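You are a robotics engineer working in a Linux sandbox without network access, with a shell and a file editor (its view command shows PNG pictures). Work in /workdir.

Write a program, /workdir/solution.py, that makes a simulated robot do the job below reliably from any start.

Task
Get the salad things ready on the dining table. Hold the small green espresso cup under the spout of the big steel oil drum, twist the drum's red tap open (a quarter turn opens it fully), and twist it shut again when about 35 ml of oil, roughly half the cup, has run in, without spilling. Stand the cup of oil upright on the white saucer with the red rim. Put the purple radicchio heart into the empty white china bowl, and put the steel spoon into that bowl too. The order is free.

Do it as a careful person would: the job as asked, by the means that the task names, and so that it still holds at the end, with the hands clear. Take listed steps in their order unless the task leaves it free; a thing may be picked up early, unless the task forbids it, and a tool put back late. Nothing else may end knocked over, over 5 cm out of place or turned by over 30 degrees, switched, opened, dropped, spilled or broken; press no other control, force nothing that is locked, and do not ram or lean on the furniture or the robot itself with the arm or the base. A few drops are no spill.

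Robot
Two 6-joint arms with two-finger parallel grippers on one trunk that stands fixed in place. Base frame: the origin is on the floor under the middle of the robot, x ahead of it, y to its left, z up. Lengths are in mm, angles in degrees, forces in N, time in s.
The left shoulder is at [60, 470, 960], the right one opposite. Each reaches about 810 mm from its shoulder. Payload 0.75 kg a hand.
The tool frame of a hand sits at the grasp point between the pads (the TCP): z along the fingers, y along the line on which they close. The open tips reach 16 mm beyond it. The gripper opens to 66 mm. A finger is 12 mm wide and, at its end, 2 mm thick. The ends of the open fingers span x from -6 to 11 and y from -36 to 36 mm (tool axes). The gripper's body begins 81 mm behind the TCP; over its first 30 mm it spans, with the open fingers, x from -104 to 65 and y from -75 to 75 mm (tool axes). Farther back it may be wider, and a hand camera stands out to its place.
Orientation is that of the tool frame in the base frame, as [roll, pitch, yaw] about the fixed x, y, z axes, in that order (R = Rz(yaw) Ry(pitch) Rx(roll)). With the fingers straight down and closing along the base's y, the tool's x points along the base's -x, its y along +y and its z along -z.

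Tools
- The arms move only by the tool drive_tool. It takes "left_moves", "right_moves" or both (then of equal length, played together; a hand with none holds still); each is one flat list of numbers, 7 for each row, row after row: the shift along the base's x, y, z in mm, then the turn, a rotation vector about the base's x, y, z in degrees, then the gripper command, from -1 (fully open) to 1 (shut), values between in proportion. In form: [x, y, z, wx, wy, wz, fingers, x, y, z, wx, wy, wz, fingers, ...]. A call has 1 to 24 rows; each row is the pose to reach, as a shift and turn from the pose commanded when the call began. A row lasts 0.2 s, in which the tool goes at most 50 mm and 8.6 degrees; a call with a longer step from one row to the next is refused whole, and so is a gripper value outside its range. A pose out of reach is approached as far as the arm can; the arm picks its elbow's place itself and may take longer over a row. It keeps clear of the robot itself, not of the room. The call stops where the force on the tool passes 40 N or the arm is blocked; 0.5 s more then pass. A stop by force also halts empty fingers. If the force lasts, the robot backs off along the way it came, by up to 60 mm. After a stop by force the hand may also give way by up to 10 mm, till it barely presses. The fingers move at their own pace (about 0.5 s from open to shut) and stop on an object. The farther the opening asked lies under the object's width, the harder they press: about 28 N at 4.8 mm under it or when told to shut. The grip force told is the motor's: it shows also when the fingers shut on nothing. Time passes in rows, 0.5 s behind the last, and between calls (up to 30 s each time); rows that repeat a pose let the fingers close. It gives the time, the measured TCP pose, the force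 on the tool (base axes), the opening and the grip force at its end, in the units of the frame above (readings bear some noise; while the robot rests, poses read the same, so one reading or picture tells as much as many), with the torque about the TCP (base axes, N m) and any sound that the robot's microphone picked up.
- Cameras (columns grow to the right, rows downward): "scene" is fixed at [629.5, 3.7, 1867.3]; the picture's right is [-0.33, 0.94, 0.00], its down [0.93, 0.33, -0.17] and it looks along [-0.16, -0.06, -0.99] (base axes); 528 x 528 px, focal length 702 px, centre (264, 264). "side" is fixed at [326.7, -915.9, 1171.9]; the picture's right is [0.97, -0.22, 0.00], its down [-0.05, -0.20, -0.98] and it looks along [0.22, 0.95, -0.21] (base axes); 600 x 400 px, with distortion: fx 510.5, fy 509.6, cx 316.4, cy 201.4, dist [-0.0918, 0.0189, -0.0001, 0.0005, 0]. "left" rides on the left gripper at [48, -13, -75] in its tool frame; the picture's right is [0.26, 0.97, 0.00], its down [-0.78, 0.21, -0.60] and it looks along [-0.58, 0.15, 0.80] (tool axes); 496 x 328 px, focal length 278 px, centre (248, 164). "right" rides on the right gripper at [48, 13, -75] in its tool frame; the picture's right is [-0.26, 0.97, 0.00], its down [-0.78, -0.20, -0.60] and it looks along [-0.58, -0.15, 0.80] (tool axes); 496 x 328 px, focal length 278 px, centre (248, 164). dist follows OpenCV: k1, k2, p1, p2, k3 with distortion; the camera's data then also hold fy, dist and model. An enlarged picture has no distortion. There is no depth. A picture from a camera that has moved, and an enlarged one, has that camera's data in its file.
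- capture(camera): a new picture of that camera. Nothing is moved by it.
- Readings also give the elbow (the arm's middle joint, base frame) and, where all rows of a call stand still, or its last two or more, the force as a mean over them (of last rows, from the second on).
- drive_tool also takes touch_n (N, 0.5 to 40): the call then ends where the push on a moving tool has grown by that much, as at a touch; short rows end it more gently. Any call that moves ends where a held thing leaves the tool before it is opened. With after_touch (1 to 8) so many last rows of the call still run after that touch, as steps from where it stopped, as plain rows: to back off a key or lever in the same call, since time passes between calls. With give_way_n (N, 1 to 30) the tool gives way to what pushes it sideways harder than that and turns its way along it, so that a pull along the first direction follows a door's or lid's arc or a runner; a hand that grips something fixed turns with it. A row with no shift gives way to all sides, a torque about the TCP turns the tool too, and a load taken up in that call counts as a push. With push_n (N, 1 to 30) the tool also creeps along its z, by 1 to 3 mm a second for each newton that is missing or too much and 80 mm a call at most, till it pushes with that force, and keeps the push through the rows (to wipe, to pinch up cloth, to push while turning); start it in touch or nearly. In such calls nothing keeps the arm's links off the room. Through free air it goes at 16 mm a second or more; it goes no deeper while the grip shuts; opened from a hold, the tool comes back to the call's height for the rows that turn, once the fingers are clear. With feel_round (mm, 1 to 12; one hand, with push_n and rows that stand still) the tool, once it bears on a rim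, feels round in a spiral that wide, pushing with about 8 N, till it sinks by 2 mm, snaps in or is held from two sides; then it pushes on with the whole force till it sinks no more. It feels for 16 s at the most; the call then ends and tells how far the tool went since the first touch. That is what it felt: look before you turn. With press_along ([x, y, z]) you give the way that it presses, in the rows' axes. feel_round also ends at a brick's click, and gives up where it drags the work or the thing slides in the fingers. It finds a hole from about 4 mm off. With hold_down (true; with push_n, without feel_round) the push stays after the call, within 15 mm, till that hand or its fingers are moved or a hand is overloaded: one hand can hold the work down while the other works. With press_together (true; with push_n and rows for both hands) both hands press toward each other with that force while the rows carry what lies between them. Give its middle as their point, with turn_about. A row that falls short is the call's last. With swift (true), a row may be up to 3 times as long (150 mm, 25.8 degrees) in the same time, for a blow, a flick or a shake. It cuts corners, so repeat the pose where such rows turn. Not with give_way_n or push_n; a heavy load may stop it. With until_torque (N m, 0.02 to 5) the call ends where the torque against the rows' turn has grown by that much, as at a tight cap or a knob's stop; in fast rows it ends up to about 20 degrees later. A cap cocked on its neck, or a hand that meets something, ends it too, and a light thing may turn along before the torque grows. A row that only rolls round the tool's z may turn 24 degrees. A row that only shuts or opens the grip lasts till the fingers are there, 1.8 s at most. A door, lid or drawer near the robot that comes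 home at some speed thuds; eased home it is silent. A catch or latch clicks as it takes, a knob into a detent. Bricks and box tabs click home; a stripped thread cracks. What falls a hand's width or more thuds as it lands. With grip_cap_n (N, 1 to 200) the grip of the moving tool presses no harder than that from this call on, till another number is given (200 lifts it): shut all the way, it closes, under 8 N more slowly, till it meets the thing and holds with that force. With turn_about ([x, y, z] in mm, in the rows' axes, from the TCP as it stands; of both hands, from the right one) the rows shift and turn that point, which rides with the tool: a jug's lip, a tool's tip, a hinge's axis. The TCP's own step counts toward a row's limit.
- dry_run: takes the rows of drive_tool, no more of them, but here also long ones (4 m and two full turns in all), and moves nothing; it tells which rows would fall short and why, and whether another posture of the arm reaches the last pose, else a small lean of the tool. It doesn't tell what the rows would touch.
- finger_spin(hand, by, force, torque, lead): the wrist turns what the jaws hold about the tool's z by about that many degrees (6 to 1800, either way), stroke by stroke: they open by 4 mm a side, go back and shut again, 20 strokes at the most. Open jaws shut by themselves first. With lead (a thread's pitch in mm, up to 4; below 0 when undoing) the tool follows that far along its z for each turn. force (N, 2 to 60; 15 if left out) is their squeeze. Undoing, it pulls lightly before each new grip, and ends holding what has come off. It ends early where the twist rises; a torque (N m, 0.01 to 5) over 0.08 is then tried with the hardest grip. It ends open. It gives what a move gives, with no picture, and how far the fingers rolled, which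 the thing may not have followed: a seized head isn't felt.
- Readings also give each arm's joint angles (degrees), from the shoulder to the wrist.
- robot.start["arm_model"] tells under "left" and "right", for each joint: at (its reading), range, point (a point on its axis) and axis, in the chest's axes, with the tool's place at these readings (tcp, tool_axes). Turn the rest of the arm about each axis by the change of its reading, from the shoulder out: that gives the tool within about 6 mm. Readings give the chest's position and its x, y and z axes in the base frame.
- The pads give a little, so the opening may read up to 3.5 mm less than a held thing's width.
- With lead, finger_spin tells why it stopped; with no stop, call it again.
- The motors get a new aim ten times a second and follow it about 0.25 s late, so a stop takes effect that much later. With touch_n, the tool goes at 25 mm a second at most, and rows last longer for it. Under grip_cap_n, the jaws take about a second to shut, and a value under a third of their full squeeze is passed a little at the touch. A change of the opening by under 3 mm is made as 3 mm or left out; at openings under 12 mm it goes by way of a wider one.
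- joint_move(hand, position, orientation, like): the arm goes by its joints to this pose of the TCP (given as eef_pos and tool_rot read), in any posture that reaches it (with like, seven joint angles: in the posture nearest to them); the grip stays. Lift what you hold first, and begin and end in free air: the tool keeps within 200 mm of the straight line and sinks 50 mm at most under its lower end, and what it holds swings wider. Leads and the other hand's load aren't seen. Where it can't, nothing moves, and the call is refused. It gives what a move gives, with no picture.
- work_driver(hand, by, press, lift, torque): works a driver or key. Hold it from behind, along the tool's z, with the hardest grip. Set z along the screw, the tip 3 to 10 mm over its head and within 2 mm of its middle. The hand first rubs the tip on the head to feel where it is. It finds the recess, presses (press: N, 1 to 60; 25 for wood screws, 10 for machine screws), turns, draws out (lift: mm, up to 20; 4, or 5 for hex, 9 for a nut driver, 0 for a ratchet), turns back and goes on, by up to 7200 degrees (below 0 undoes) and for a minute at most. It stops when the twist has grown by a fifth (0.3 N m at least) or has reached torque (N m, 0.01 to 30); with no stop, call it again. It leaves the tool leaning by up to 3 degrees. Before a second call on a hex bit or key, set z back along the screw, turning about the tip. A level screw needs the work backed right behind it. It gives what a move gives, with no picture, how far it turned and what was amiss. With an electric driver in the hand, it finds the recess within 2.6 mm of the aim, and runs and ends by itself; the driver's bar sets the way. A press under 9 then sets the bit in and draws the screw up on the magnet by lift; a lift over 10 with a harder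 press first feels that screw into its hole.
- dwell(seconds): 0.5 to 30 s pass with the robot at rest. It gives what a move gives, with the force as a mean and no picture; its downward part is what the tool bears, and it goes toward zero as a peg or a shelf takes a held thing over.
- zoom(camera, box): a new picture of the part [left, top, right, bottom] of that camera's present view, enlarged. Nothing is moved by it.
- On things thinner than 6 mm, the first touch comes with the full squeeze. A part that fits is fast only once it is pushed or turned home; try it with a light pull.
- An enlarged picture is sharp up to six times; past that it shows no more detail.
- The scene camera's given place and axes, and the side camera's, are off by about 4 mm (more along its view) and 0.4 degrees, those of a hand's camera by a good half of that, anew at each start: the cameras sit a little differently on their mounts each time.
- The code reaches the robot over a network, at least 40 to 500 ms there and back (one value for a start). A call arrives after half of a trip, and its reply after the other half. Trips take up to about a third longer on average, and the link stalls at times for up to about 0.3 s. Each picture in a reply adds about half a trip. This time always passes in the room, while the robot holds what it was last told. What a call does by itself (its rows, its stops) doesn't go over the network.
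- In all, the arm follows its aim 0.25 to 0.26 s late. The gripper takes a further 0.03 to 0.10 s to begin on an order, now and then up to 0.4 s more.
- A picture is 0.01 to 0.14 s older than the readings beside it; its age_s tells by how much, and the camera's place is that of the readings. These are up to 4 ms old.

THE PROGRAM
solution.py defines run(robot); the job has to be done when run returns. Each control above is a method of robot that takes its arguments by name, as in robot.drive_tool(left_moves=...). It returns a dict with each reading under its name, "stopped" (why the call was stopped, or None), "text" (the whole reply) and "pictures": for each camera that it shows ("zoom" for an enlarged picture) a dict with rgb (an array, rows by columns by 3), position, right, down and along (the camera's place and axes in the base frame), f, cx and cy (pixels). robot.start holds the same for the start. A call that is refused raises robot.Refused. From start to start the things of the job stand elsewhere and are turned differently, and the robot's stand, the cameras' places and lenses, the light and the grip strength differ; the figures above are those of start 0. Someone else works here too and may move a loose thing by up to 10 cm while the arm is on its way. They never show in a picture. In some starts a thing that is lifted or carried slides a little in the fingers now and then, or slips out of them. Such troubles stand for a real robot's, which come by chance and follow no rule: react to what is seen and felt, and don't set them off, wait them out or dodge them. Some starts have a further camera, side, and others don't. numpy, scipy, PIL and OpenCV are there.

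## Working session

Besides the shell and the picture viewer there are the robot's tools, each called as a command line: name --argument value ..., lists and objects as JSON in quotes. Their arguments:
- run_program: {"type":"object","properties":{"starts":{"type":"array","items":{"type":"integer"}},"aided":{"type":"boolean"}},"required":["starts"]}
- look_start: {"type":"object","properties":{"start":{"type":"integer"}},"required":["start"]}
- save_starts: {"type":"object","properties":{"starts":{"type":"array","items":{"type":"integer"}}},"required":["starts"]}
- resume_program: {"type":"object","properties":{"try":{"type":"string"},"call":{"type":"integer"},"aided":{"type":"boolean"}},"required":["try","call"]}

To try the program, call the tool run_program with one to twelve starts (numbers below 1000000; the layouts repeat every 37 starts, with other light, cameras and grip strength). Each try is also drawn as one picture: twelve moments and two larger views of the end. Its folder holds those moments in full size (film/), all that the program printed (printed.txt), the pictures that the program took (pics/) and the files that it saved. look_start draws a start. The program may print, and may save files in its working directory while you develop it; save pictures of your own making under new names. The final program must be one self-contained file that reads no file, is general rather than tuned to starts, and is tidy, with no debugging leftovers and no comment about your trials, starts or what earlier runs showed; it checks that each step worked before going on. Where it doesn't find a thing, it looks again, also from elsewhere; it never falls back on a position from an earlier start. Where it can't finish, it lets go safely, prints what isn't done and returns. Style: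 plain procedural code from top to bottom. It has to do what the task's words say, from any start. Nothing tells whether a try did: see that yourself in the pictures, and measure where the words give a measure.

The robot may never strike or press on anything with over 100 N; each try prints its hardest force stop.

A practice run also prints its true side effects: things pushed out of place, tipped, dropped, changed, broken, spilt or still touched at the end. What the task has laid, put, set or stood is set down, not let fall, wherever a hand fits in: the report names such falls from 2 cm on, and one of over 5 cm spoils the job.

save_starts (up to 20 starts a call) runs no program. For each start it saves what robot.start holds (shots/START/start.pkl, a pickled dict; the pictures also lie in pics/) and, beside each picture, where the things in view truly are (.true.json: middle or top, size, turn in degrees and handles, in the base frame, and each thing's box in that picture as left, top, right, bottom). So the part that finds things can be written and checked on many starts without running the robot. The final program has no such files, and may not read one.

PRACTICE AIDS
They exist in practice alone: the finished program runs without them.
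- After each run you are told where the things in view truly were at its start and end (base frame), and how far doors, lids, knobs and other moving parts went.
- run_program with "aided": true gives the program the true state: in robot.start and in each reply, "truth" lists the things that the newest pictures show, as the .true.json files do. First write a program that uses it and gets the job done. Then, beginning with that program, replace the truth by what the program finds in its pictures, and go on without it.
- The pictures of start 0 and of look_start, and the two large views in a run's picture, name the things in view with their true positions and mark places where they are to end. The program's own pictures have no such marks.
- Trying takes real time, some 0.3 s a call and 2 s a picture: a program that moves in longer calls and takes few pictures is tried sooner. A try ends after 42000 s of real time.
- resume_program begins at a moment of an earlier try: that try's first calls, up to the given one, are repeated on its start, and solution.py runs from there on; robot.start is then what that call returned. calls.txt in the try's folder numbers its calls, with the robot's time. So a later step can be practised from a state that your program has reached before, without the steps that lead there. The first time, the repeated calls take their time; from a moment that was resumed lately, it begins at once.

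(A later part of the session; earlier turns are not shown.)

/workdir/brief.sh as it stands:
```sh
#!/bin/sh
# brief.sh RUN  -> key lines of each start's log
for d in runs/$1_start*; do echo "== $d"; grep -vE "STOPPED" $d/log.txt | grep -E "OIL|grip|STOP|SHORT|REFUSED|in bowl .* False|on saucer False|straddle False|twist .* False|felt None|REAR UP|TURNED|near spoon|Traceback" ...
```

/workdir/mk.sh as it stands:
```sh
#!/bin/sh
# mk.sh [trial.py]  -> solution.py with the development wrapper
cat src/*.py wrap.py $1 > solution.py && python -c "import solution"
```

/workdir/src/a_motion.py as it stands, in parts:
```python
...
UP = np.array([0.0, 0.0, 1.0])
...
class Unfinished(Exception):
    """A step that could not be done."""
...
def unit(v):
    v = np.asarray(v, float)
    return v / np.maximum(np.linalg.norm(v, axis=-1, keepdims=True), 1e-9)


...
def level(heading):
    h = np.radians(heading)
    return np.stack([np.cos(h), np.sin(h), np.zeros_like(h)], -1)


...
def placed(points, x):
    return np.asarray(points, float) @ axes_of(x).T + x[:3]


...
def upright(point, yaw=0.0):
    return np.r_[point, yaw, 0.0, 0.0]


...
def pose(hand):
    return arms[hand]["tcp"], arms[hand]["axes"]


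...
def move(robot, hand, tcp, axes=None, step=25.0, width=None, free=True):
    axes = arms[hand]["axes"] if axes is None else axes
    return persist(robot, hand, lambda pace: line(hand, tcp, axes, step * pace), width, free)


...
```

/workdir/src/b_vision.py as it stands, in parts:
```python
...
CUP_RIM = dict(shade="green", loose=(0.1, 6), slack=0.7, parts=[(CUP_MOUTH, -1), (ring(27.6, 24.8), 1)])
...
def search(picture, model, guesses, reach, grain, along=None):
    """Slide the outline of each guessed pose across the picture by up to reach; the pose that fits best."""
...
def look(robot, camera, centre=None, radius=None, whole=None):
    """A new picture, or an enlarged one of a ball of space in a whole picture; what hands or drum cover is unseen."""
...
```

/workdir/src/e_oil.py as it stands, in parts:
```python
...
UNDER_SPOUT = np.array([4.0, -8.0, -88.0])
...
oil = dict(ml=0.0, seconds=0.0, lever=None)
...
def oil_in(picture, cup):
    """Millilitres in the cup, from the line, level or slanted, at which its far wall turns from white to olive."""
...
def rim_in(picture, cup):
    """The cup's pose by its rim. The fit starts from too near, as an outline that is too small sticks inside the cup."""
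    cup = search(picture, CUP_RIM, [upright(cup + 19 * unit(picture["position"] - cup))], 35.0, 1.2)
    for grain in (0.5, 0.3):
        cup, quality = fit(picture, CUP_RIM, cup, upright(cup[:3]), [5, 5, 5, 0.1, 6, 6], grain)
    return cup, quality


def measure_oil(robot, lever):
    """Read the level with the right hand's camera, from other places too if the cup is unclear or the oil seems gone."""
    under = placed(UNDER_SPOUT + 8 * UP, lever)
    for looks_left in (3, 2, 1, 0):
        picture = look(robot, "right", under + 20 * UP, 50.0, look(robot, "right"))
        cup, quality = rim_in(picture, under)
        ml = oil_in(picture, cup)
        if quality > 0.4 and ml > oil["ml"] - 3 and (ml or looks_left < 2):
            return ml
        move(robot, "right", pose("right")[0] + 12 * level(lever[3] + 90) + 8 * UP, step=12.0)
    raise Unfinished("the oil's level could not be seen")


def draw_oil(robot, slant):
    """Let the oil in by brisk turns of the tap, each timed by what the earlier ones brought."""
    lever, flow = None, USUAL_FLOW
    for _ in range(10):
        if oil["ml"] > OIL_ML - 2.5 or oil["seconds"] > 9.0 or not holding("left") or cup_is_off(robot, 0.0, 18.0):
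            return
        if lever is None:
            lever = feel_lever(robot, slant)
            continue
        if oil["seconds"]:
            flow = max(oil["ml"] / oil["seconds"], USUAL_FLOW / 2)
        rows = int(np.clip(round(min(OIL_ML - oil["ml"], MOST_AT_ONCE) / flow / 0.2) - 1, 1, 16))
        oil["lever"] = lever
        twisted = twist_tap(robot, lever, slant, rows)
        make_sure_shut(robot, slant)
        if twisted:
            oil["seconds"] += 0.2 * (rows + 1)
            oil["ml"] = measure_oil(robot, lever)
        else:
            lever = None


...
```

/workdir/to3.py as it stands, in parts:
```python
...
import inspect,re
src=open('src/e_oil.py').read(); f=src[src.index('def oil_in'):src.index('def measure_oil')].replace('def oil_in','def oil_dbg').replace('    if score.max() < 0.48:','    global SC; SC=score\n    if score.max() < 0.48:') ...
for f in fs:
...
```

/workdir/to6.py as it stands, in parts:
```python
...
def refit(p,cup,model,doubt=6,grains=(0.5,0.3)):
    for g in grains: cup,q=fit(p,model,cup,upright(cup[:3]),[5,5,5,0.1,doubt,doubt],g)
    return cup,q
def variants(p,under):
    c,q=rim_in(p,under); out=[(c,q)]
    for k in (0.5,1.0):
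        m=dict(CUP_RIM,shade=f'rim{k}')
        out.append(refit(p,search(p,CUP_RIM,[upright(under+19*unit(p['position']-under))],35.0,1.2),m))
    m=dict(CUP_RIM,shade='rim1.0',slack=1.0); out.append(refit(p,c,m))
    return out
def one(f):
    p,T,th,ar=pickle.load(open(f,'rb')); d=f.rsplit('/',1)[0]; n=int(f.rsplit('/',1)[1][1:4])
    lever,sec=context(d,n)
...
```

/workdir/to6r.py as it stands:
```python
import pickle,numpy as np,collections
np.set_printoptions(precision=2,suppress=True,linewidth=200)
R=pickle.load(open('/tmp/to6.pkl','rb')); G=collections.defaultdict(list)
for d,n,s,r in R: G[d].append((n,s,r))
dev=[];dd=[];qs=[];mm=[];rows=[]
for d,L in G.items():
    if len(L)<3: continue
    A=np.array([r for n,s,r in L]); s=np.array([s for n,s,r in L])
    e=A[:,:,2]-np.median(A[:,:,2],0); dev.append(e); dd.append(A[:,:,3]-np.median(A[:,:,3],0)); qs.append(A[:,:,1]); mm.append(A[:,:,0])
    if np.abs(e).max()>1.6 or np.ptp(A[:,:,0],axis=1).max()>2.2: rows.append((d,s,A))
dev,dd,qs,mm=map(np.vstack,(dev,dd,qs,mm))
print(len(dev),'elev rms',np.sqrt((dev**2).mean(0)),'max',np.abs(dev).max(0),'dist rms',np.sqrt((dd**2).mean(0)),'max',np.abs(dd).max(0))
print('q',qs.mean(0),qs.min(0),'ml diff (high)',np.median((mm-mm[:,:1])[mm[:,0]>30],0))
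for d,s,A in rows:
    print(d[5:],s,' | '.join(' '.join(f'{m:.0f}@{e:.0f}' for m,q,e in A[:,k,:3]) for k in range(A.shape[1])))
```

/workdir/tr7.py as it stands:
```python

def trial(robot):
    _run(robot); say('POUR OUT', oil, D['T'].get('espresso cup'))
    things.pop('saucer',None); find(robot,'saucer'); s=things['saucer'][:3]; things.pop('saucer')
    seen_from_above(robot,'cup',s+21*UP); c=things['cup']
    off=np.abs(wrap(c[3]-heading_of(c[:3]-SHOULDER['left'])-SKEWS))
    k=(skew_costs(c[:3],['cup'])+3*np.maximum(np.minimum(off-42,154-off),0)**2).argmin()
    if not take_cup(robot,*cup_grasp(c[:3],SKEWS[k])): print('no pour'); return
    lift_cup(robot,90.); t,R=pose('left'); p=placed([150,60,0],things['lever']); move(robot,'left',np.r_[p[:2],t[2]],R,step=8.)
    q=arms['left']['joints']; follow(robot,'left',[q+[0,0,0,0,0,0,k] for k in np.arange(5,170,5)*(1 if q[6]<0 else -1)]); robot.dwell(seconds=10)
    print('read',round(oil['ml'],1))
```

View /tmp/raw124.png

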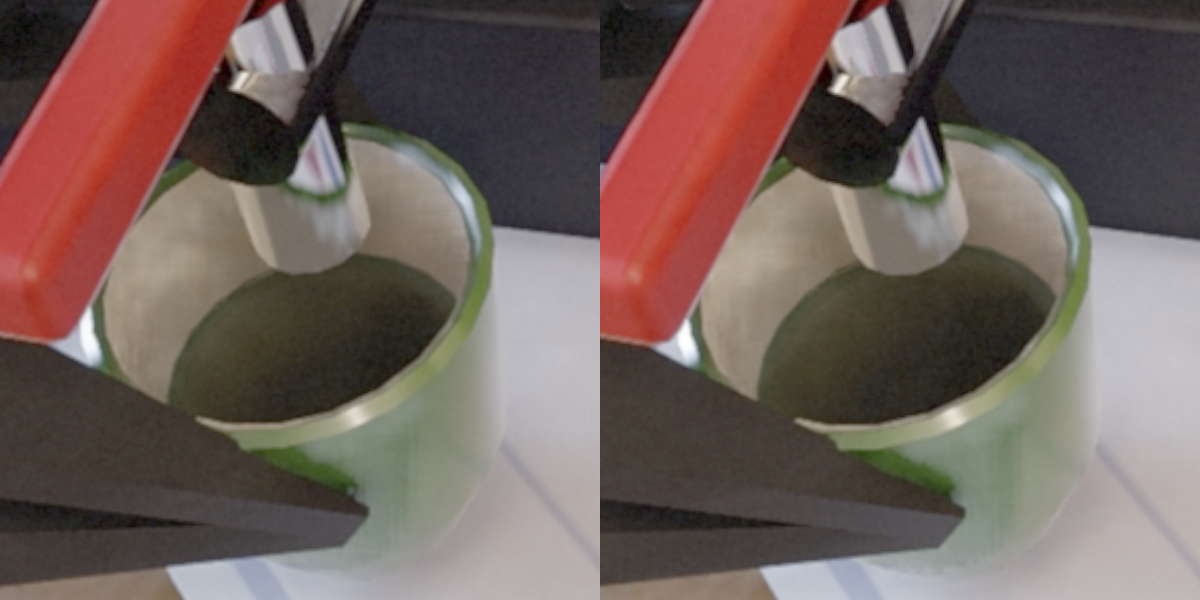

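```bash
cd /workdir; python - <<'EOF'
s=open('to6.py').read()
a=s.index('def variants'); b=s.index('def one')
s=s[:a]+'''def variants(p,under):
    def f(near):
        return refit(p,search(p,CUP_RIM,[upright(under+near*unit(p['position']-under))],35.0,1.2),CUP_RIM)
    F={n:f(n) for n in (7,13,19,25,31)}
    best=lambda ns: max((F[n] for n in ns),key=lambda r:r[1])
    c,q=F[19]
    again=refit(p,upright(c[:3]+8*unit(p['position']-c[:3])),CUP_RIM)
    return [F[19],best((13,19,25)),best((7,19,31)),best(F),again,max(again,F[19],key=lambda r:r[1])]
'''+s[b:]
open('to7.py','w').write(s)
EOF
time python to7.py '03[6-9]_*' '04*' && python to6r.py
```

```text
196 elev rms [0.43 0.44 0.53 0.54 0.5  0.5 ] max [2.69 2.7  2.97 3.15 3.46 3.46] dist rms [1.42 1.56 1.69 1.7  1.78 1.78] max [ 7.39  9.28 14.1  14.21 13.67 13.67]
q [0.69 0.69 0.69 0.69 0.69 0.69] [0.47 0.47 0.51 0.51 0.47 0.47] ml diff (high) [0. 0. 0. 0. 0. 0.]
044_start93 [1.8 3.8 5.  5.4 5.4] 13@45 26@46 32@46 36@46 34@47 | 14@45 26@46 32@46 36@46 34@47 | 14@46 26@47 38@45 39@46 38@45 | 14@45 26@47 38@45 39@46 38@45 | 14@46 26@47 32@46 36@46 34@47 | 14@46 26@47 32@46 36@46 34@47
044_start95 [1.8 4.6 4.6 5.8 5.8] 12@47 30@46 28@47 38@45 36@46 | 12@47 30@46 28@47 38@46 37@46 | 11@49 0@50 0@48 0@50 36@46 | 11@49 0@50 0@48 0@50 37@46 | 12@47 30@46 28@47 0@50 36@46 | 12@47 30@46 28@47 0@50 36@46
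045_start116 [1.8 4.2 6. ] 14@45 25@46 37@47 | 14@45 25@46 37@47 | 14@45 25@46 37@47 | 14@45 25@46 37@47 | 12@47 25@46 0@47 | 14@45 25@46 37@47
047_start122 [1.8 4.4 5.6] 11@48 27@45 35@45 | 11@48 27@45 35@44 | 11@48 27@45 35@44 | 11@48 27@45 35@44 | 11@48 27@45 35@45 | 11@48 27@45 35@45
048_start124 [1.8 4.  5.  5.6] 12@47 28@47 32@48 41@45 | 12@47 28@47 31@48 41@45 | 12@47 28@47 31@48 41@45 | 12@47 28@47 31@48 41@45 | 12@47 28@47 32@48 41@45 | 12@47 28@47 32@48 41@45
048_start126 [1.8 4.2 6. ] 11@47 24@47 35@47 | 11@47 24@47 35@47 | 11@47 24@47 36@45 | 11@47 24@47 36@45 | 11@47 24@47 35@47 | 11@47 24@47 35@47
048_start130 [1.8 4.2 6. ] 11@48 24@48 34@48 | 11@48 24@48 34@48 | 15@47 30@46 34@48 | 15@47 30@46 34@48 | 11@48 24@48 34@48 | 11@48 24@48 34@48
real	1m2.010s
user	1m50.143s
sys	0m10.425s
```

```bash
cd /workdir; python - <<'EOF'
import glob,re,numpy as np
D=[]
for d in sorted(glob.glob('runs/04[2-8]_start*')):
    sec=0; ml=0; last=None; seq=[]
    for l in open(d+'/log.txt'):
        m=re.match(r'\[\d+ \d+s\] twist (\d+) True',l)
        if m: seq.append([0.2*(int(m.group(1))+1),None])
        m=re.match(r'\[\d+ \d+s\] OIL ([0-9.]+)',l)
        if m and seq: seq[-1][1]=float(m.group(1))
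    for k,(s,r) in enumerate(seq):
        if r is None: break
        if k and ml: D.append((r-(ml+ml/sec*s),k,d[5:],r))
        sec+=s; ml=r
e=np.array([x[0] for x in D]); print(len(e),np.percentile(e,[0,2,10,50,90,98,100]).round(1),[(t,(abs(e)>t).mean().round(2)) for t in (2,2.5,3)])
print([(round(x[0],1),)+x[1:] for x in D if abs(x[0])>2.5])
EOF
```

```text
85 [-4.  -3.4 -2.5 -0.9  0.8  4.   5.3] [(2, np.float64(0.26)), (2.5, np.float64(0.16)), (3, np.float64(0.09))]
[(-3.3, 1, '044_start100', 22.6), (-4.0, 2, '044_start63', 31.3), (-3.5, 1, '044_start93', 26.3), (-2.5, 2, '044_start93', 32.1), (3.9, 3, '044_start93', 38.6), (4.1, 1, '044_start95', 27.9), (-2.5, 1, '044_start98', 24.3), (-2.9, 2, '044_start99', 32.1), (-2.5, 1, '045_start116', 24.3), (-2.6, 2, '046_start113', 32.1), (-2.5, 1, '046_start117', 23.9), (-3.2, 1, '047_start119', 22.2), (-3.2, 2, '048_start124', 31.7), (5.3, 3, '048_start124', 40.8)]
```

```bash
cd /workdir; python - <<'EOF'
s=open('src/e_oil.py').read()
a=s.index('def measure_oil'); b=s.index('def draw_oil')
s=s[:a]+'''def measure_oil(robot, lever, expected):
    """Read the level with the right hand's camera; an unclear or surprising reading is repeated from other places."""
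    under = placed(UNDER_SPOUT + 8 * UP, lever)
    readings = []
    for looks_left in (3, 2, 1, 0):
        picture = look(robot, "right", under + 20 * UP, 50.0, look(robot, "right"))
        cup, quality = rim_in(picture, under)
        ml = oil_in(picture, cup)
        if quality > 0.4 and ml > oil["ml"] - 3 and (ml or looks_left < 2):
            readings.append(ml)
            if len(readings) > 1 or not oil["ml"] or abs(ml - expected) < 3:
                break
        move(robot, "right", pose("right")[0] + 12 * level(lever[3] + 90) + 8 * UP, step=12.0)
    if not readings:
        raise Unfinished("the oil's level could not be seen")
    return min(readings, key=lambda reading: abs(reading - expected))


'''+s[b:]
s=s.replace('oil["ml"] = measure_oil(robot, lever)','oil["ml"] = measure_oil(robot, lever, flow * oil["seconds"])')
open('src/e_oil.py','w').write(s)
EOF
./mk.sh tr7.py; awk 'length>125' src/*.py
```

```text
(no output)
```

run_program --starts '[124,93,95,135,136,137]' --aided true

```text
start 124: the program ran to its end; ended at 350 s after 207 calls; force stops 0; side effects: my cup tipped; spilled 30 ml or g; spilled 15 ml, which were soaked up; my cup is still touched; something was spilt; picture: runs/049_start124/film.png
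truly, at the start (base frame, mm): espresso cup middle [460.0, 134.0, 816.0], turned 135.0 degrees; saucer middle [380.0, 13.0, 797.0], turned -161.0 degrees; radicchio heart middle [658.0, -35.0, 816.0], turned 135.0 degrees; china bowl middle [700.0, -219.0, 829.0], turned 135.0 degrees; spoon middle [527.0, -112.0, 799.0], turned 76.0 degrees; oil tap middle [592.0, 54.0, 904.0], turned to 0.0 degrees (shut 0.0, open 90.0)
truly, at the end (base frame, mm): espresso cup middle [572.0, -68.0, 945.0], turned 143.0 degrees; saucer middle [380.0, 13.0, 797.0], turned -161.0 degrees; radicchio heart middle [699.0, -190.0, 832.0], turned 147.0 degrees; china bowl middle [699.0, -219.0, 829.0], turned 135.0 degrees; spoon middle [712.0, -261.0, 845.0], turned 110.0 degrees; oil tap middle [595.0, 52.0, 904.0], turned to 5.9 degrees (shut 0.0, open 90.0); oil drum middle [718.0, 181.0, 1032.0], turned -44.0 degrees; peach middle [899.0, -109.0, 915.0], turned -85.0 degrees; peach middle [905.0, -31.0, 918.0], turned 40.0 degrees; board game box middle [743.0, 206.0, 816.0], turned 136.0 degrees; peach middle [933.0, -76.0, 968.0], turned -130.0 degrees; terracotta bowl middle [965.0, -74.0, 902.0], turned 147.0 degrees; peach middle [963.0, -149.0, 917.0], turned -97.0 degrees; wooden riser middle [965.0, -74.0, 824.0], turned 135.0 degrees; peach middle [973.0, 1.0, 917.0], turned 27.0 degrees; peach middle [1003.0, -41.0, 976.0], turned 17.0 degrees
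truly, parts that move: oil tap turns from 0 (shut) to 90 (open) degrees: 0 at the start, 0 to 5.9 on the way, 5.9 at the end
read 36.4

start 93: the program ran to its end; ended at 386 s after 207 calls; force stops 0; side effects: my cup tipped; spilled 28 ml or g; spilled 5 ml, which were soaked up; my cup is still touched; something was spilt; picture: runs/049_start93/film.png
truly, at the start (base frame, mm): espresso cup middle [526.0, 40.0, 816.0], turned -46.0 degrees; saucer middle [416.0, 103.0, 797.0], turned 57.0 degrees; radicchio heart middle [658.0, -35.0, 816.0], turned 135.0 degrees; china bowl middle [700.0, -219.0, 829.0], turned 135.0 degrees; spoon middle [520.0, -89.0, 799.0], turned 146.0 degrees; oil tap middle [592.0, 54.0, 904.0], turned to 0.0 degrees (shut 0.0, open 90.0)
truly, at the end (base frame, mm): espresso cup middle [562.0, -97.0, 915.0], turned -93.0 degrees; saucer middle [416.0, 103.0, 797.0], turned 57.0 degrees; radicchio heart middle [683.0, -240.0, 830.0], turned 160.0 degrees; china bowl middle [700.0, -217.0, 829.0], turned 135.0 degrees; spoon middle [715.0, -171.0, 845.0], turned -113.0 degrees; oil tap middle [592.0, 54.0, 904.0], turned to -0.0 degrees (shut 0.0, open 90.0); peach middle [899.0, -109.0, 915.0], turned -85.0 degrees; oil drum middle [717.0, 181.0, 1032.0], turned -45.0 degrees; peach middle [905.0, -31.0, 918.0], turned 40.0 degrees; board game box middle [742.0, 206.0, 816.0], turned 135.0 degrees; peach middle [933.0, -76.0, 968.0], turned -130.0 degrees; peach middle [964.0, -76.0, 901.0], turned -94.0 degrees; terracotta bowl middle [965.0, -74.0, 902.0], turned 147.0 degrees; peach middle [963.0, -149.0, 917.0], turned -97.0 degrees; wooden riser middle [965.0, -74.0, 824.0], turned 135.0 degrees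; peach middle [973.0, 1.0, 917.0], turned 27.0 degrees
truly, parts that move: oil tap turns from 0 (shut) to 90 (open) degrees: 0 at the start, 0 to 1 on the way, -0 at the end
read 34.3

start 95: the program ran to its end; ended at 544 s after 319 calls; force stops 0; side effects: my cup tipped; spilled 24 ml or g; spilled 11 ml, which were soaked up; my cup is still touched; something was spilt; picture: runs/049_start95/film.png
truly, at the start (base frame, mm): espresso cup middle [458.0, 103.0, 816.0], turned -48.0 degrees; saucer middle [382.0, 28.0, 797.0], turned 135.0 degrees; radicchio heart middle [658.0, -35.0, 816.0], turned 135.0 degrees; china bowl middle [700.0, -219.0, 829.0], turned 135.0 degrees; spoon middle [491.0, -75.0, 799.0], turned -138.0 degrees; oil tap middle [592.0, 54.0, 904.0], turned to 0.0 degrees (shut 0.0, open 90.0)
truly, at the end (base frame, mm): espresso cup middle [590.0, -71.0, 914.0], turned 10.0 degrees; saucer middle [382.0, 28.0, 797.0], turned 135.0 degrees; radicchio heart middle [724.0, -210.0, 823.0], turned 159.0 degrees; china bowl middle [700.0, -217.0, 829.0], turned 134.0 degrees; spoon middle [724.0, -254.0, 844.0], turned 143.0 degrees; oil tap middle [592.0, 54.0, 904.0], turned to -0.0 degrees (shut 0.0, open 90.0); oil drum middle [718.0, 181.0, 1032.0], turned -45.0 degrees; peach middle [899.0, -109.0, 915.0], turned -85.0 degrees; peach middle [905.0, -31.0, 918.0], turned 40.0 degrees; board game box middle [743.0, 205.0, 816.0], turned 135.0 degrees; peach middle [932.0, -76.0, 968.0], turned -130.0 degrees; peach middle [964.0, -76.0, 901.0], turned -94.0 degrees; terracotta bowl middle [965.0, -74.0, 902.0], turned 147.0 degrees; peach middle [963.0, -149.0, 917.0], turned -97.0 degrees; wooden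 riser middle [965.0, -74.0, 824.0], turned 135.0 degrees; peach middle [973.0, 1.0, 917.0], turned 27.0 degrees
truly, parts that move: oil tap turns from 0 (shut) to 90 (open) degrees: 0 at the start, 0 to 0 on the way, -0 at the end
read 34.7

start 135: the program ran to its end; ended at 395 s after 206 calls; force stops 0; side effects: my cup tipped; spilled 30 ml or g; spilled 6 ml, which were soaked up; my cup is still touched; something was spilt; picture: runs/049_start135/film.png
truly, at the start (base frame, mm): espresso cup middle [460.0, 134.0, 816.0], turned 135.0 degrees; saucer middle [375.0, -4.0, 797.0], turned 35.0 degrees; radicchio heart middle [658.0, -35.0, 816.0], turned 135.0 degrees; china bowl middle [700.0, -219.0, 829.0], turned 135.0 degrees; spoon middle [532.0, -137.0, 799.0], turned 30.0 degrees; oil tap middle [592.0, 54.0, 904.0], turned to 0.0 degrees (shut 0.0, open 90.0)
truly, at the end (base frame, mm): espresso cup middle [548.0, -62.0, 926.0], turned 126.0 degrees; saucer middle [375.0, -4.0, 797.0], turned 35.0 degrees; radicchio heart middle [669.0, -210.0, 829.0], turned 103.0 degrees; china bowl middle [700.0, -219.0, 829.0], turned 135.0 degrees; spoon middle [730.0, -253.0, 846.0], turned 126.0 degrees; oil tap middle [594.0, 52.0, 904.0], turned to 3.1 degrees (shut 0.0, open 90.0); oil drum middle [718.0, 180.0, 1032.0], turned -44.0 degrees; board game box middle [742.0, 205.0, 816.0], turned 136.0 degrees; peach middle [899.0, -109.0, 915.0], turned -85.0 degrees; peach middle [905.0, -31.0, 918.0], turned 40.0 degrees; peach middle [933.0, -76.0, 968.0], turned -130.0 degrees; peach middle [964.0, -76.0, 901.0], turned -94.0 degrees; terracotta bowl middle [965.0, -74.0, 902.0], turned 147.0 degrees; wooden riser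 middle [965.0, -74.0, 824.0], turned 135.0 degrees; peach middle [963.0, -149.0, 917.0], turned -97.0 degrees; peach middle [973.0, 1.0, 917.0], turned 27.0 degrees
truly, parts that move: oil tap turns from 0 (shut) to 90 (open) degrees: 0 at the start, 0 to 3.1 on the way, 3.1 at the end
read 35.1

start 136: the program ran to its end; ended at 380 s after 215 calls; force stops 0; side effects: my cup tipped; spilled 31 ml or g; spilled 4 ml, which were soaked up; my cup is still touched; something was spilt; picture: runs/049_start136/film.png
truly, at the start (base frame, mm): espresso cup middle [460.0, 134.0, 816.0], turned 135.0 degrees; saucer middle [443.0, -21.0, 797.0], turned -138.0 degrees; radicchio heart middle [658.0, -35.0, 816.0], turned 135.0 degrees; china bowl middle [700.0, -219.0, 829.0], turned 135.0 degrees; spoon middle [516.0, -120.0, 799.0], turned -135.0 degrees; oil tap middle [592.0, 54.0, 904.0], turned to 0.0 degrees (shut 0.0, open 90.0)
truly, at the end (base frame, mm): espresso cup middle [535.0, -88.0, 928.0], turned 151.0 degrees; saucer middle [443.0, -21.0, 797.0], turned -138.0 degrees; radicchio heart middle [687.0, -253.0, 830.0], turned 126.0 degrees; china bowl middle [698.0, -223.0, 829.0], turned 136.0 degrees; spoon middle [716.0, -183.0, 846.0], turned -123.0 degrees; oil tap middle [592.0, 54.0, 904.0], turned to 0.0 degrees (shut 0.0, open 90.0); oil drum middle [718.0, 181.0, 1032.0], turned -45.0 degrees; board game box middle [742.0, 206.0, 816.0], turned 135.0 degrees; peach middle [899.0, -109.0, 915.0], turned -85.0 degrees; peach middle [905.0, -31.0, 918.0], turned 40.0 degrees; peach middle [933.0, -76.0, 968.0], turned -130.0 degrees; peach middle [964.0, -76.0, 901.0], turned -94.0 degrees; terracotta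 bowl middle [965.0, -74.0, 902.0], turned 147.0 degrees; peach middle [963.0, -149.0, 917.0], turned -97.0 degrees; wooden riser middle [965.0, -74.0, 824.0], turned 135.0 degrees; peach middle [973.0, 1.0, 917.0], turned 27.0 degrees
truly, parts that move: oil tap turns from 0 (shut) to 90 (open) degrees: 0 at the start, 0 to 0.1 on the way, 0 at the end
read 34.7

start 137: the program ran to its end; ended at 454 s after 212 calls; force stops 0; side effects: my cup tipped; spilled 35 ml or g; spilled 4 ml, which were soaked up; my cup is still touched; something was spilt; picture: runs/049_start137/film.png
truly, at the start (base frame, mm): espresso cup middle [517.0, 118.0, 816.0], turned -31.0 degrees; saucer middle [453.0, 28.0, 797.0], turned 135.0 degrees; radicchio heart middle [673.0, -61.0, 816.0], turned -149.0 degrees; china bowl middle [771.0, -219.0, 829.0], turned 135.0 degrees; spoon middle [569.0, -17.0, 799.0], turned 54.0 degrees
truly, at the end (base frame, mm): espresso cup middle [599.0, -91.0, 911.0], turned -16.0 degrees; saucer middle [453.0, 28.0, 797.0], turned 135.0 degrees; radicchio heart middle [779.0, -203.0, 825.0], turned -116.0 degrees; china bowl middle [763.0, -230.0, 829.0], turned 131.0 degrees; spoon middle [748.0, -270.0, 845.0], turned 86.0 degrees; oil tap middle [662.0, 54.0, 904.0], turned to -0.0 degrees (shut 0.0, open 90.0); oil drum middle [788.0, 181.0, 1032.0], turned -45.0 degrees; board game box middle [812.0, 205.0, 816.0], turned 135.0 degrees; peach middle [970.0, -109.0, 915.0], turned -85.0 degrees; peach middle [975.0, -31.0, 918.0], turned 40.0 degrees; peach middle [1003.0, -76.0, 968.0], turned -130.0 degrees; peach middle [1035.0, -76.0, 901.0], turned -94.0 degrees; terracotta bowl middle [1036.0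, -74.0, 902.0], turned 147.0 degrees; peach middle [1033.0, -149.0, 917.0], turned -97.0 degrees
truly, parts that move: oil tap turns from 0 (shut) to 90 (open) degrees: 0 at the start, 0 to 0 on the way, -0 at the end
read 36.0
```

```bash
cd /workdir; ./brief.sh 049 | cut -c1-1500; for s in 124 135; do echo "== $s"; grep -E "lever angle|top lever|POUR|twist" runs/049_start$s/log.txt | cut -c1-170; awk '/POUR/{p=1} p' runs/049_start$s/log.txt | grep -E "^\[[0-9]+ [0-9]+s\]   l" | cut -c1-170; done
```

```text
== runs/049_start124
[19 19s] near spoon q0.93 err [ 4.9  3.3 -0. ]; [28 34s] grip spoon True 3.4 bias [ -1.9 -15.6  -0.2]; [54 79s] grip radicchio True 58.3 bias [-15.6  -9.   -2.6]; [80 123s] grip cup True 52.7 bias [-12.3  -9.2   6.6]; [91 144s] grip cup True 52.6 bias [-16.2 -16.    8. ]; [134 212s] OIL 9.6 elev 50 ; [145 230s] OIL 24.3 elev 50 ; [157 248s] OIL 36.4 elev 49 ; [200 318s] grip cup True 52.9 bias [-17.3 -23.    8.3]; 
== runs/049_start135
[18 22s] near spoon q0.92 err [2.5 4.4 0. ]; [27 39s] grip spoon True 3.2 bias [-1.8 -8.2 -0.2]; [54 95s] grip radicchio True 55.1 bias [ -4.1 -23.3   0.1]; [79 143s] grip cup True 52.2 bias [ -3.9 -31.3  -2.4]; [91 169s] grip cup True 52.2 bias [ -7.6 -26.   -6.6]; [132 241s] OIL 10.2 elev 48 ; [144 262s] OIL 24.3 elev 48 ; [156 282s] OIL 35.1 elev 48 ; [199 362s] grip cup True 52.6 bias [ -4.6 -23.5 -11. ]; 
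== runs/049_start136
[18 19s] near spoon q0.82 err [  1.5 -14.3  -0. ]; [27 38s] near spoon q0.80 err [  1.6 -14.3  -0. ]; [35 53s] grip spoon True 3.2 bias [  3.2 -21.4  -2.2]; [60 98s] grip radicchio True 58.2 bias [  5.8 -20.8  -2. ]; [86 143s] grip cup True 52.5 bias [ 7.9 11.7 -5.3]; [97 165s] grip cup True 52.0 bias [ 8.7  7.5 -3.5]; [136 233s] OIL 11.5 elev 45 ; [150 254s] OIL 23.9 elev 46 ; [153 257s] OIL 23.5 elev 46 ; [167 278s] OIL 34.7 elev 45 ; [209 351s] grip cup True 53.2 bias [16.3  2.6  3.6]; 
== runs/049_start137
[18 26s] near spoon q0.78 err [  0.1 -10.8  -0.1]; [28 48s] grip spoon True 5.3 bias [ 2.1 -3.7 -5.1]; [55 109s] grip radicchio True 57.8 bias [-1.3 17.6  4.4]; [81 165s] grip cup True 54.1 bias [ 4.9 27.8 -4.8]; [92 192s] grip cup True 53.8 bias [ 6.4 25.5 -2.2]; [135 277s] OIL 9.9 elev 48 ; [147 302s] OIL 21.4 elev 49 ; [150 306s] OIL 21.4 elev 49 ; [162 330s] OIL 36.0 elev 48 ; [205 420s] grip cup True 53.5 bias [15.2 20.2  0. ]; 
== runs/049_start93
[19 21s] near spoon q0.90 err [-0.4  5.9 -0.1]; [28 38s] grip spoon True 3.8 bias [-7.6  7.7 -0.8]; [55 90s] grip radicchio True 54.5 bias [-13.1  10.6  -0.1]; [81 140s] grip cup True 51.7 bias [-10.3   3.6   2.6]; [94 167s] grip cup True 51.7 bias [-2.8  7.1  1.9]; [134 240s] OIL 11.9 elev 48 ; [146 260s] OIL 25.1 elev 48 ; [159 280s] OIL 34.3 elev 47 ; [200 351s] grip cup True 52.3 bias [-5.9  9.1  3.3]; 
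== runs/049_start95
[18 17s] near spoon q0.89 err [-3.8  5.4 -0. ]; [27 33s] grip spoon True 4.2 bias [-12.8  11.4   0. ]; [54 78s] grip radicchio True 61.7 bias [-10.4  -5.2  -2.9]; [80 122s] grip cup True 53.3 bias [-23.9 -21.4  14.2]; [91 143s] grip cup True 53.8 bias [-37.8 -22.3  14.6]; [115 184s] grip cup True 54.0 bias [-39.8 -23.3  15.7]; [139 225s] grip cup True 53.8 bias [-40.  -25.5  12.5]; [164 267s] grip cup True 52.7 bias [-31.1 -23.8   7.6]; [177 293s] grip cup True 53.5 bias [-36.9 -22.9   7.6]; [201 337s] grip cup True 53.1 bias [-38.2 -24.4  11. ]; [240 400s] OIL 11.5 elev 48 ; [252 419s] OIL 26.7 elev 48 ; [266 438s] OIL 34.7 elev 48 ; [312 510s] grip cup True 53.3 bias [-42.4 -19.    7.4]; 
== 124
[4 4s] top lever [618.8  85.2 904.  225. ] q0.97 true [ 608.   71.  904. -135.    0.] err [10.8 14.2 -0. ]
[70 107s] top lever [617.2  83.7 904.  225. ] q1.00 true [ 608.   71.  904. -135.    0.] err [ 9.2 12.7 -0. ]
[128 206s] twist 8 True
[132 212s] top lever [618.4  83.7 904.  225. ] q1.00 true [ 609.   71.  904. -135.    0.] err [ 9.4 12.7 -0. ]
[132 212s] lever angle 0.0
[139 224s] twist 13 True
[143 230s] top lever [619.8  85.1 904.  224.8] q0.93 true [ 609.   71.  904. -135.    0.] err [10.8 14.1 -0. ]
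[143 230s] lever angle -0.1
[151 242s] twist 9 True
[155 248s] top lever [620.3  84.8 904.  225.1] q0.95 true [ 610.   71.  904. -135.    0.] err [10.3 13.8 -0. ]
[155 248s] lever angle 0.2
[189 302s] top lever [618.7  83.4 904.  225.4] q1.00 true [ 610.   71.  904. -135.    0.] err [ 8.7 12.4 -0. ]
[189 302s] lever angle 0.5
[189 302s] POUR OUT {'ml': 36.42451180963949, 'seconds': 6.6000000000000005, 'lever': array([608.6,  69.6, 899.4, 225. ,   0. ,   0. ])} {'name': 'espresso cup', 'centre'
[193 309s]   l 24 at [360.9  96.9 901.2] [-67.  30.   0.] err [ 0.2 -1.4  1.1] rot 0.4 gap 66.0 q [ 42.  14. 128. -50. -28.  33.] F [-2.  0.  5.] sag [1.5 0.4] 
[194 310s]   l 5 at [370.6  77.3 861.3] [-67.  30.   0.] err [ 1.3 -0.2  0.2] rot 0.2 gap 66.0 q [ 44.  23. 124. -41. -32.  24.] F [-6.  9.  6.] sag [1.6 0.3] 
[197 312s]   l 6 at [362.7  26.8 860.4] [-66.  31.   2.] err [ 0.8 -0.3  1.9] rot 0.5 gap 66.0 q [ 51.  26. 116. -34. -24.  22.] F [-8. 11.  4.] sag [1.5 0.2] 
[199 315s]   l 8 at [373.4   4.1 846. ] [-67.  26.  -0.] err [-0.6  0.8  0.7] rot 0.3 gap 66.0 q [ 51.  33. 112. -30. -31.  19.] F [-8.  9.  6.] sag [1.5 0.2] 
[201 322s]   l 19 at [373.    4.4 933.5] [-68.  26.  -0.] err [-0.6  1.5 -2.9] rot 0.4 gap 52.9 q [ 51.  21. 111. -48. -21.  38.] F [  2.   1. -11.] sag [1.6 0.4] 
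[203 331s]   l 39 at [553.  -65.2 926.9] [-68.  26.  -1.] err [-1.9 -0.1 -6.6] rot 0.7 gap 52.9 q [  41.   53.   53. -117.  -28.  108.] F [-19.  15.   2.] sag [1.8 0.5] 
[206 339s]   l 33 at [553.2 -65.5 925.9] [-69.  26. 164.] err [ 0.3 -0.4 -0.4] rot 0.3 gap 52.8 q [  41.   53.   52. -117.  -28.  -58.] F [ 6. -6.  2.] sag [1.8 0.3] 
== 135
[4 4s] top lever [614.5  83.7 904.  223.7] q1.00 true [ 608.   71.  904. -135.    0.] err [ 6.5 12.7 -0. ]
[69 124s] top lever [614.5  83.6 904.  223.7] q1.00 true [ 608.   71.  904. -135.    0.] err [ 6.5 12.6 -0. ]
[126 234s] twist 8 True
[130 241s] top lever [614.1  83.6 904.  224. ] q0.97 true [ 608.   71.  904. -135.    0.] err [ 6.1 12.6 -0. ]
[130 241s] lever angle 0.3
[138 255s] twist 12 True
[142 262s] top lever [614.9  83.2 904.  224.3] q0.97 true [ 609.   70.  904. -135.    0.] err [ 5.9 13.2 -0. ]
[142 262s] lever angle 0.6
[150 276s] twist 9 True
[154 282s] top lever [615.4  83.1 904.  224.5] q0.97 true [ 610.   70.  904. -135.    0.] err [ 5.4 13.1 -0. ]
[154 282s] lever angle 0.8
[188 343s] top lever [616.2  83.  904.  224.3] q1.00 true [ 610.   70.  904. -135.    0.] err [ 6.2 13.  -0. ]
[188 343s] lever angle 0.6
[188 343s] POUR OUT {'ml': 35.12737228153774, 'seconds': 6.4, 'lever': array([610.9,  63.5, 903.4, 223.7,   0. ,   0. ])} {'name': 'espresso cup', 'centre': [379.0, 2.0, 
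[192 351s]   l 24 at [357.   86.8 901.3] [-70.  30.   1.] err [1.4 0.2 1.2] rot 0.6 gap 65.9 q [ 43.  15. 126. -55. -30.  36.] F [ 1. -2.  4.] sag [1.4 0.4] 
[193 353s]   l 5 at [363.3  66.2 861.5] [-71.  30.   0.] err [0.4 0.9 0.4] rot 0.1 gap 65.9 q [ 44.  24. 122. -47. -32.  28.] F [-8.  8.  7.] sag [1.4 0.5] 
[196 356s]   l 6 at [366.1  14.  839.9] [-72.  30.  -1.] err [-0.7 -0.4  0.8] rot 0.1 gap 65.9 q [ 49.  32. 112. -44. -29.  29.] F [-7. 10.  5.] sag [1.3 0.5] 
[198 359s]   l 8 at [376.5 -10.3 827.7] [-72.  32.  -1.] err [-0.3 -0.3 -0.6] rot 0.5 gap 65.9 q [ 50.  36. 105. -48. -24.  34.] F [-7. 11.  4.] sag [1.3 0.5] 
[200 366s]   l 19 at [376.3 -11.9 915. ] [-72.  32.  -1.] err [-0.3 -0.8 -2. ] rot 0.4 gap 52.6 q [ 51.  25. 103. -77. -18.  66.] F [ 1.  1. -9.] sag [1.5 0.4] 
[202 375s]   l 36 at [547.5 -64.  909.3] [-72.  33.  -1.] err [-1.6 -0.  -5.7] rot 0.9 gap 52.6 q [  40.   56.   46. -130.  -36.  119.] F [-23.  17.   0.] sag [1.7 0.4] 
[205 384s]   l 33 at [548.8 -62.8 906.3] [-72.  33. 163.] err [ 1.2  0.6 -2.7] rot 0.5 gap 52.6 q [  40.   56.   46. -130.  -36.  -46.] F [-16.  11.   1.] sag [1.7 0.4] 
```

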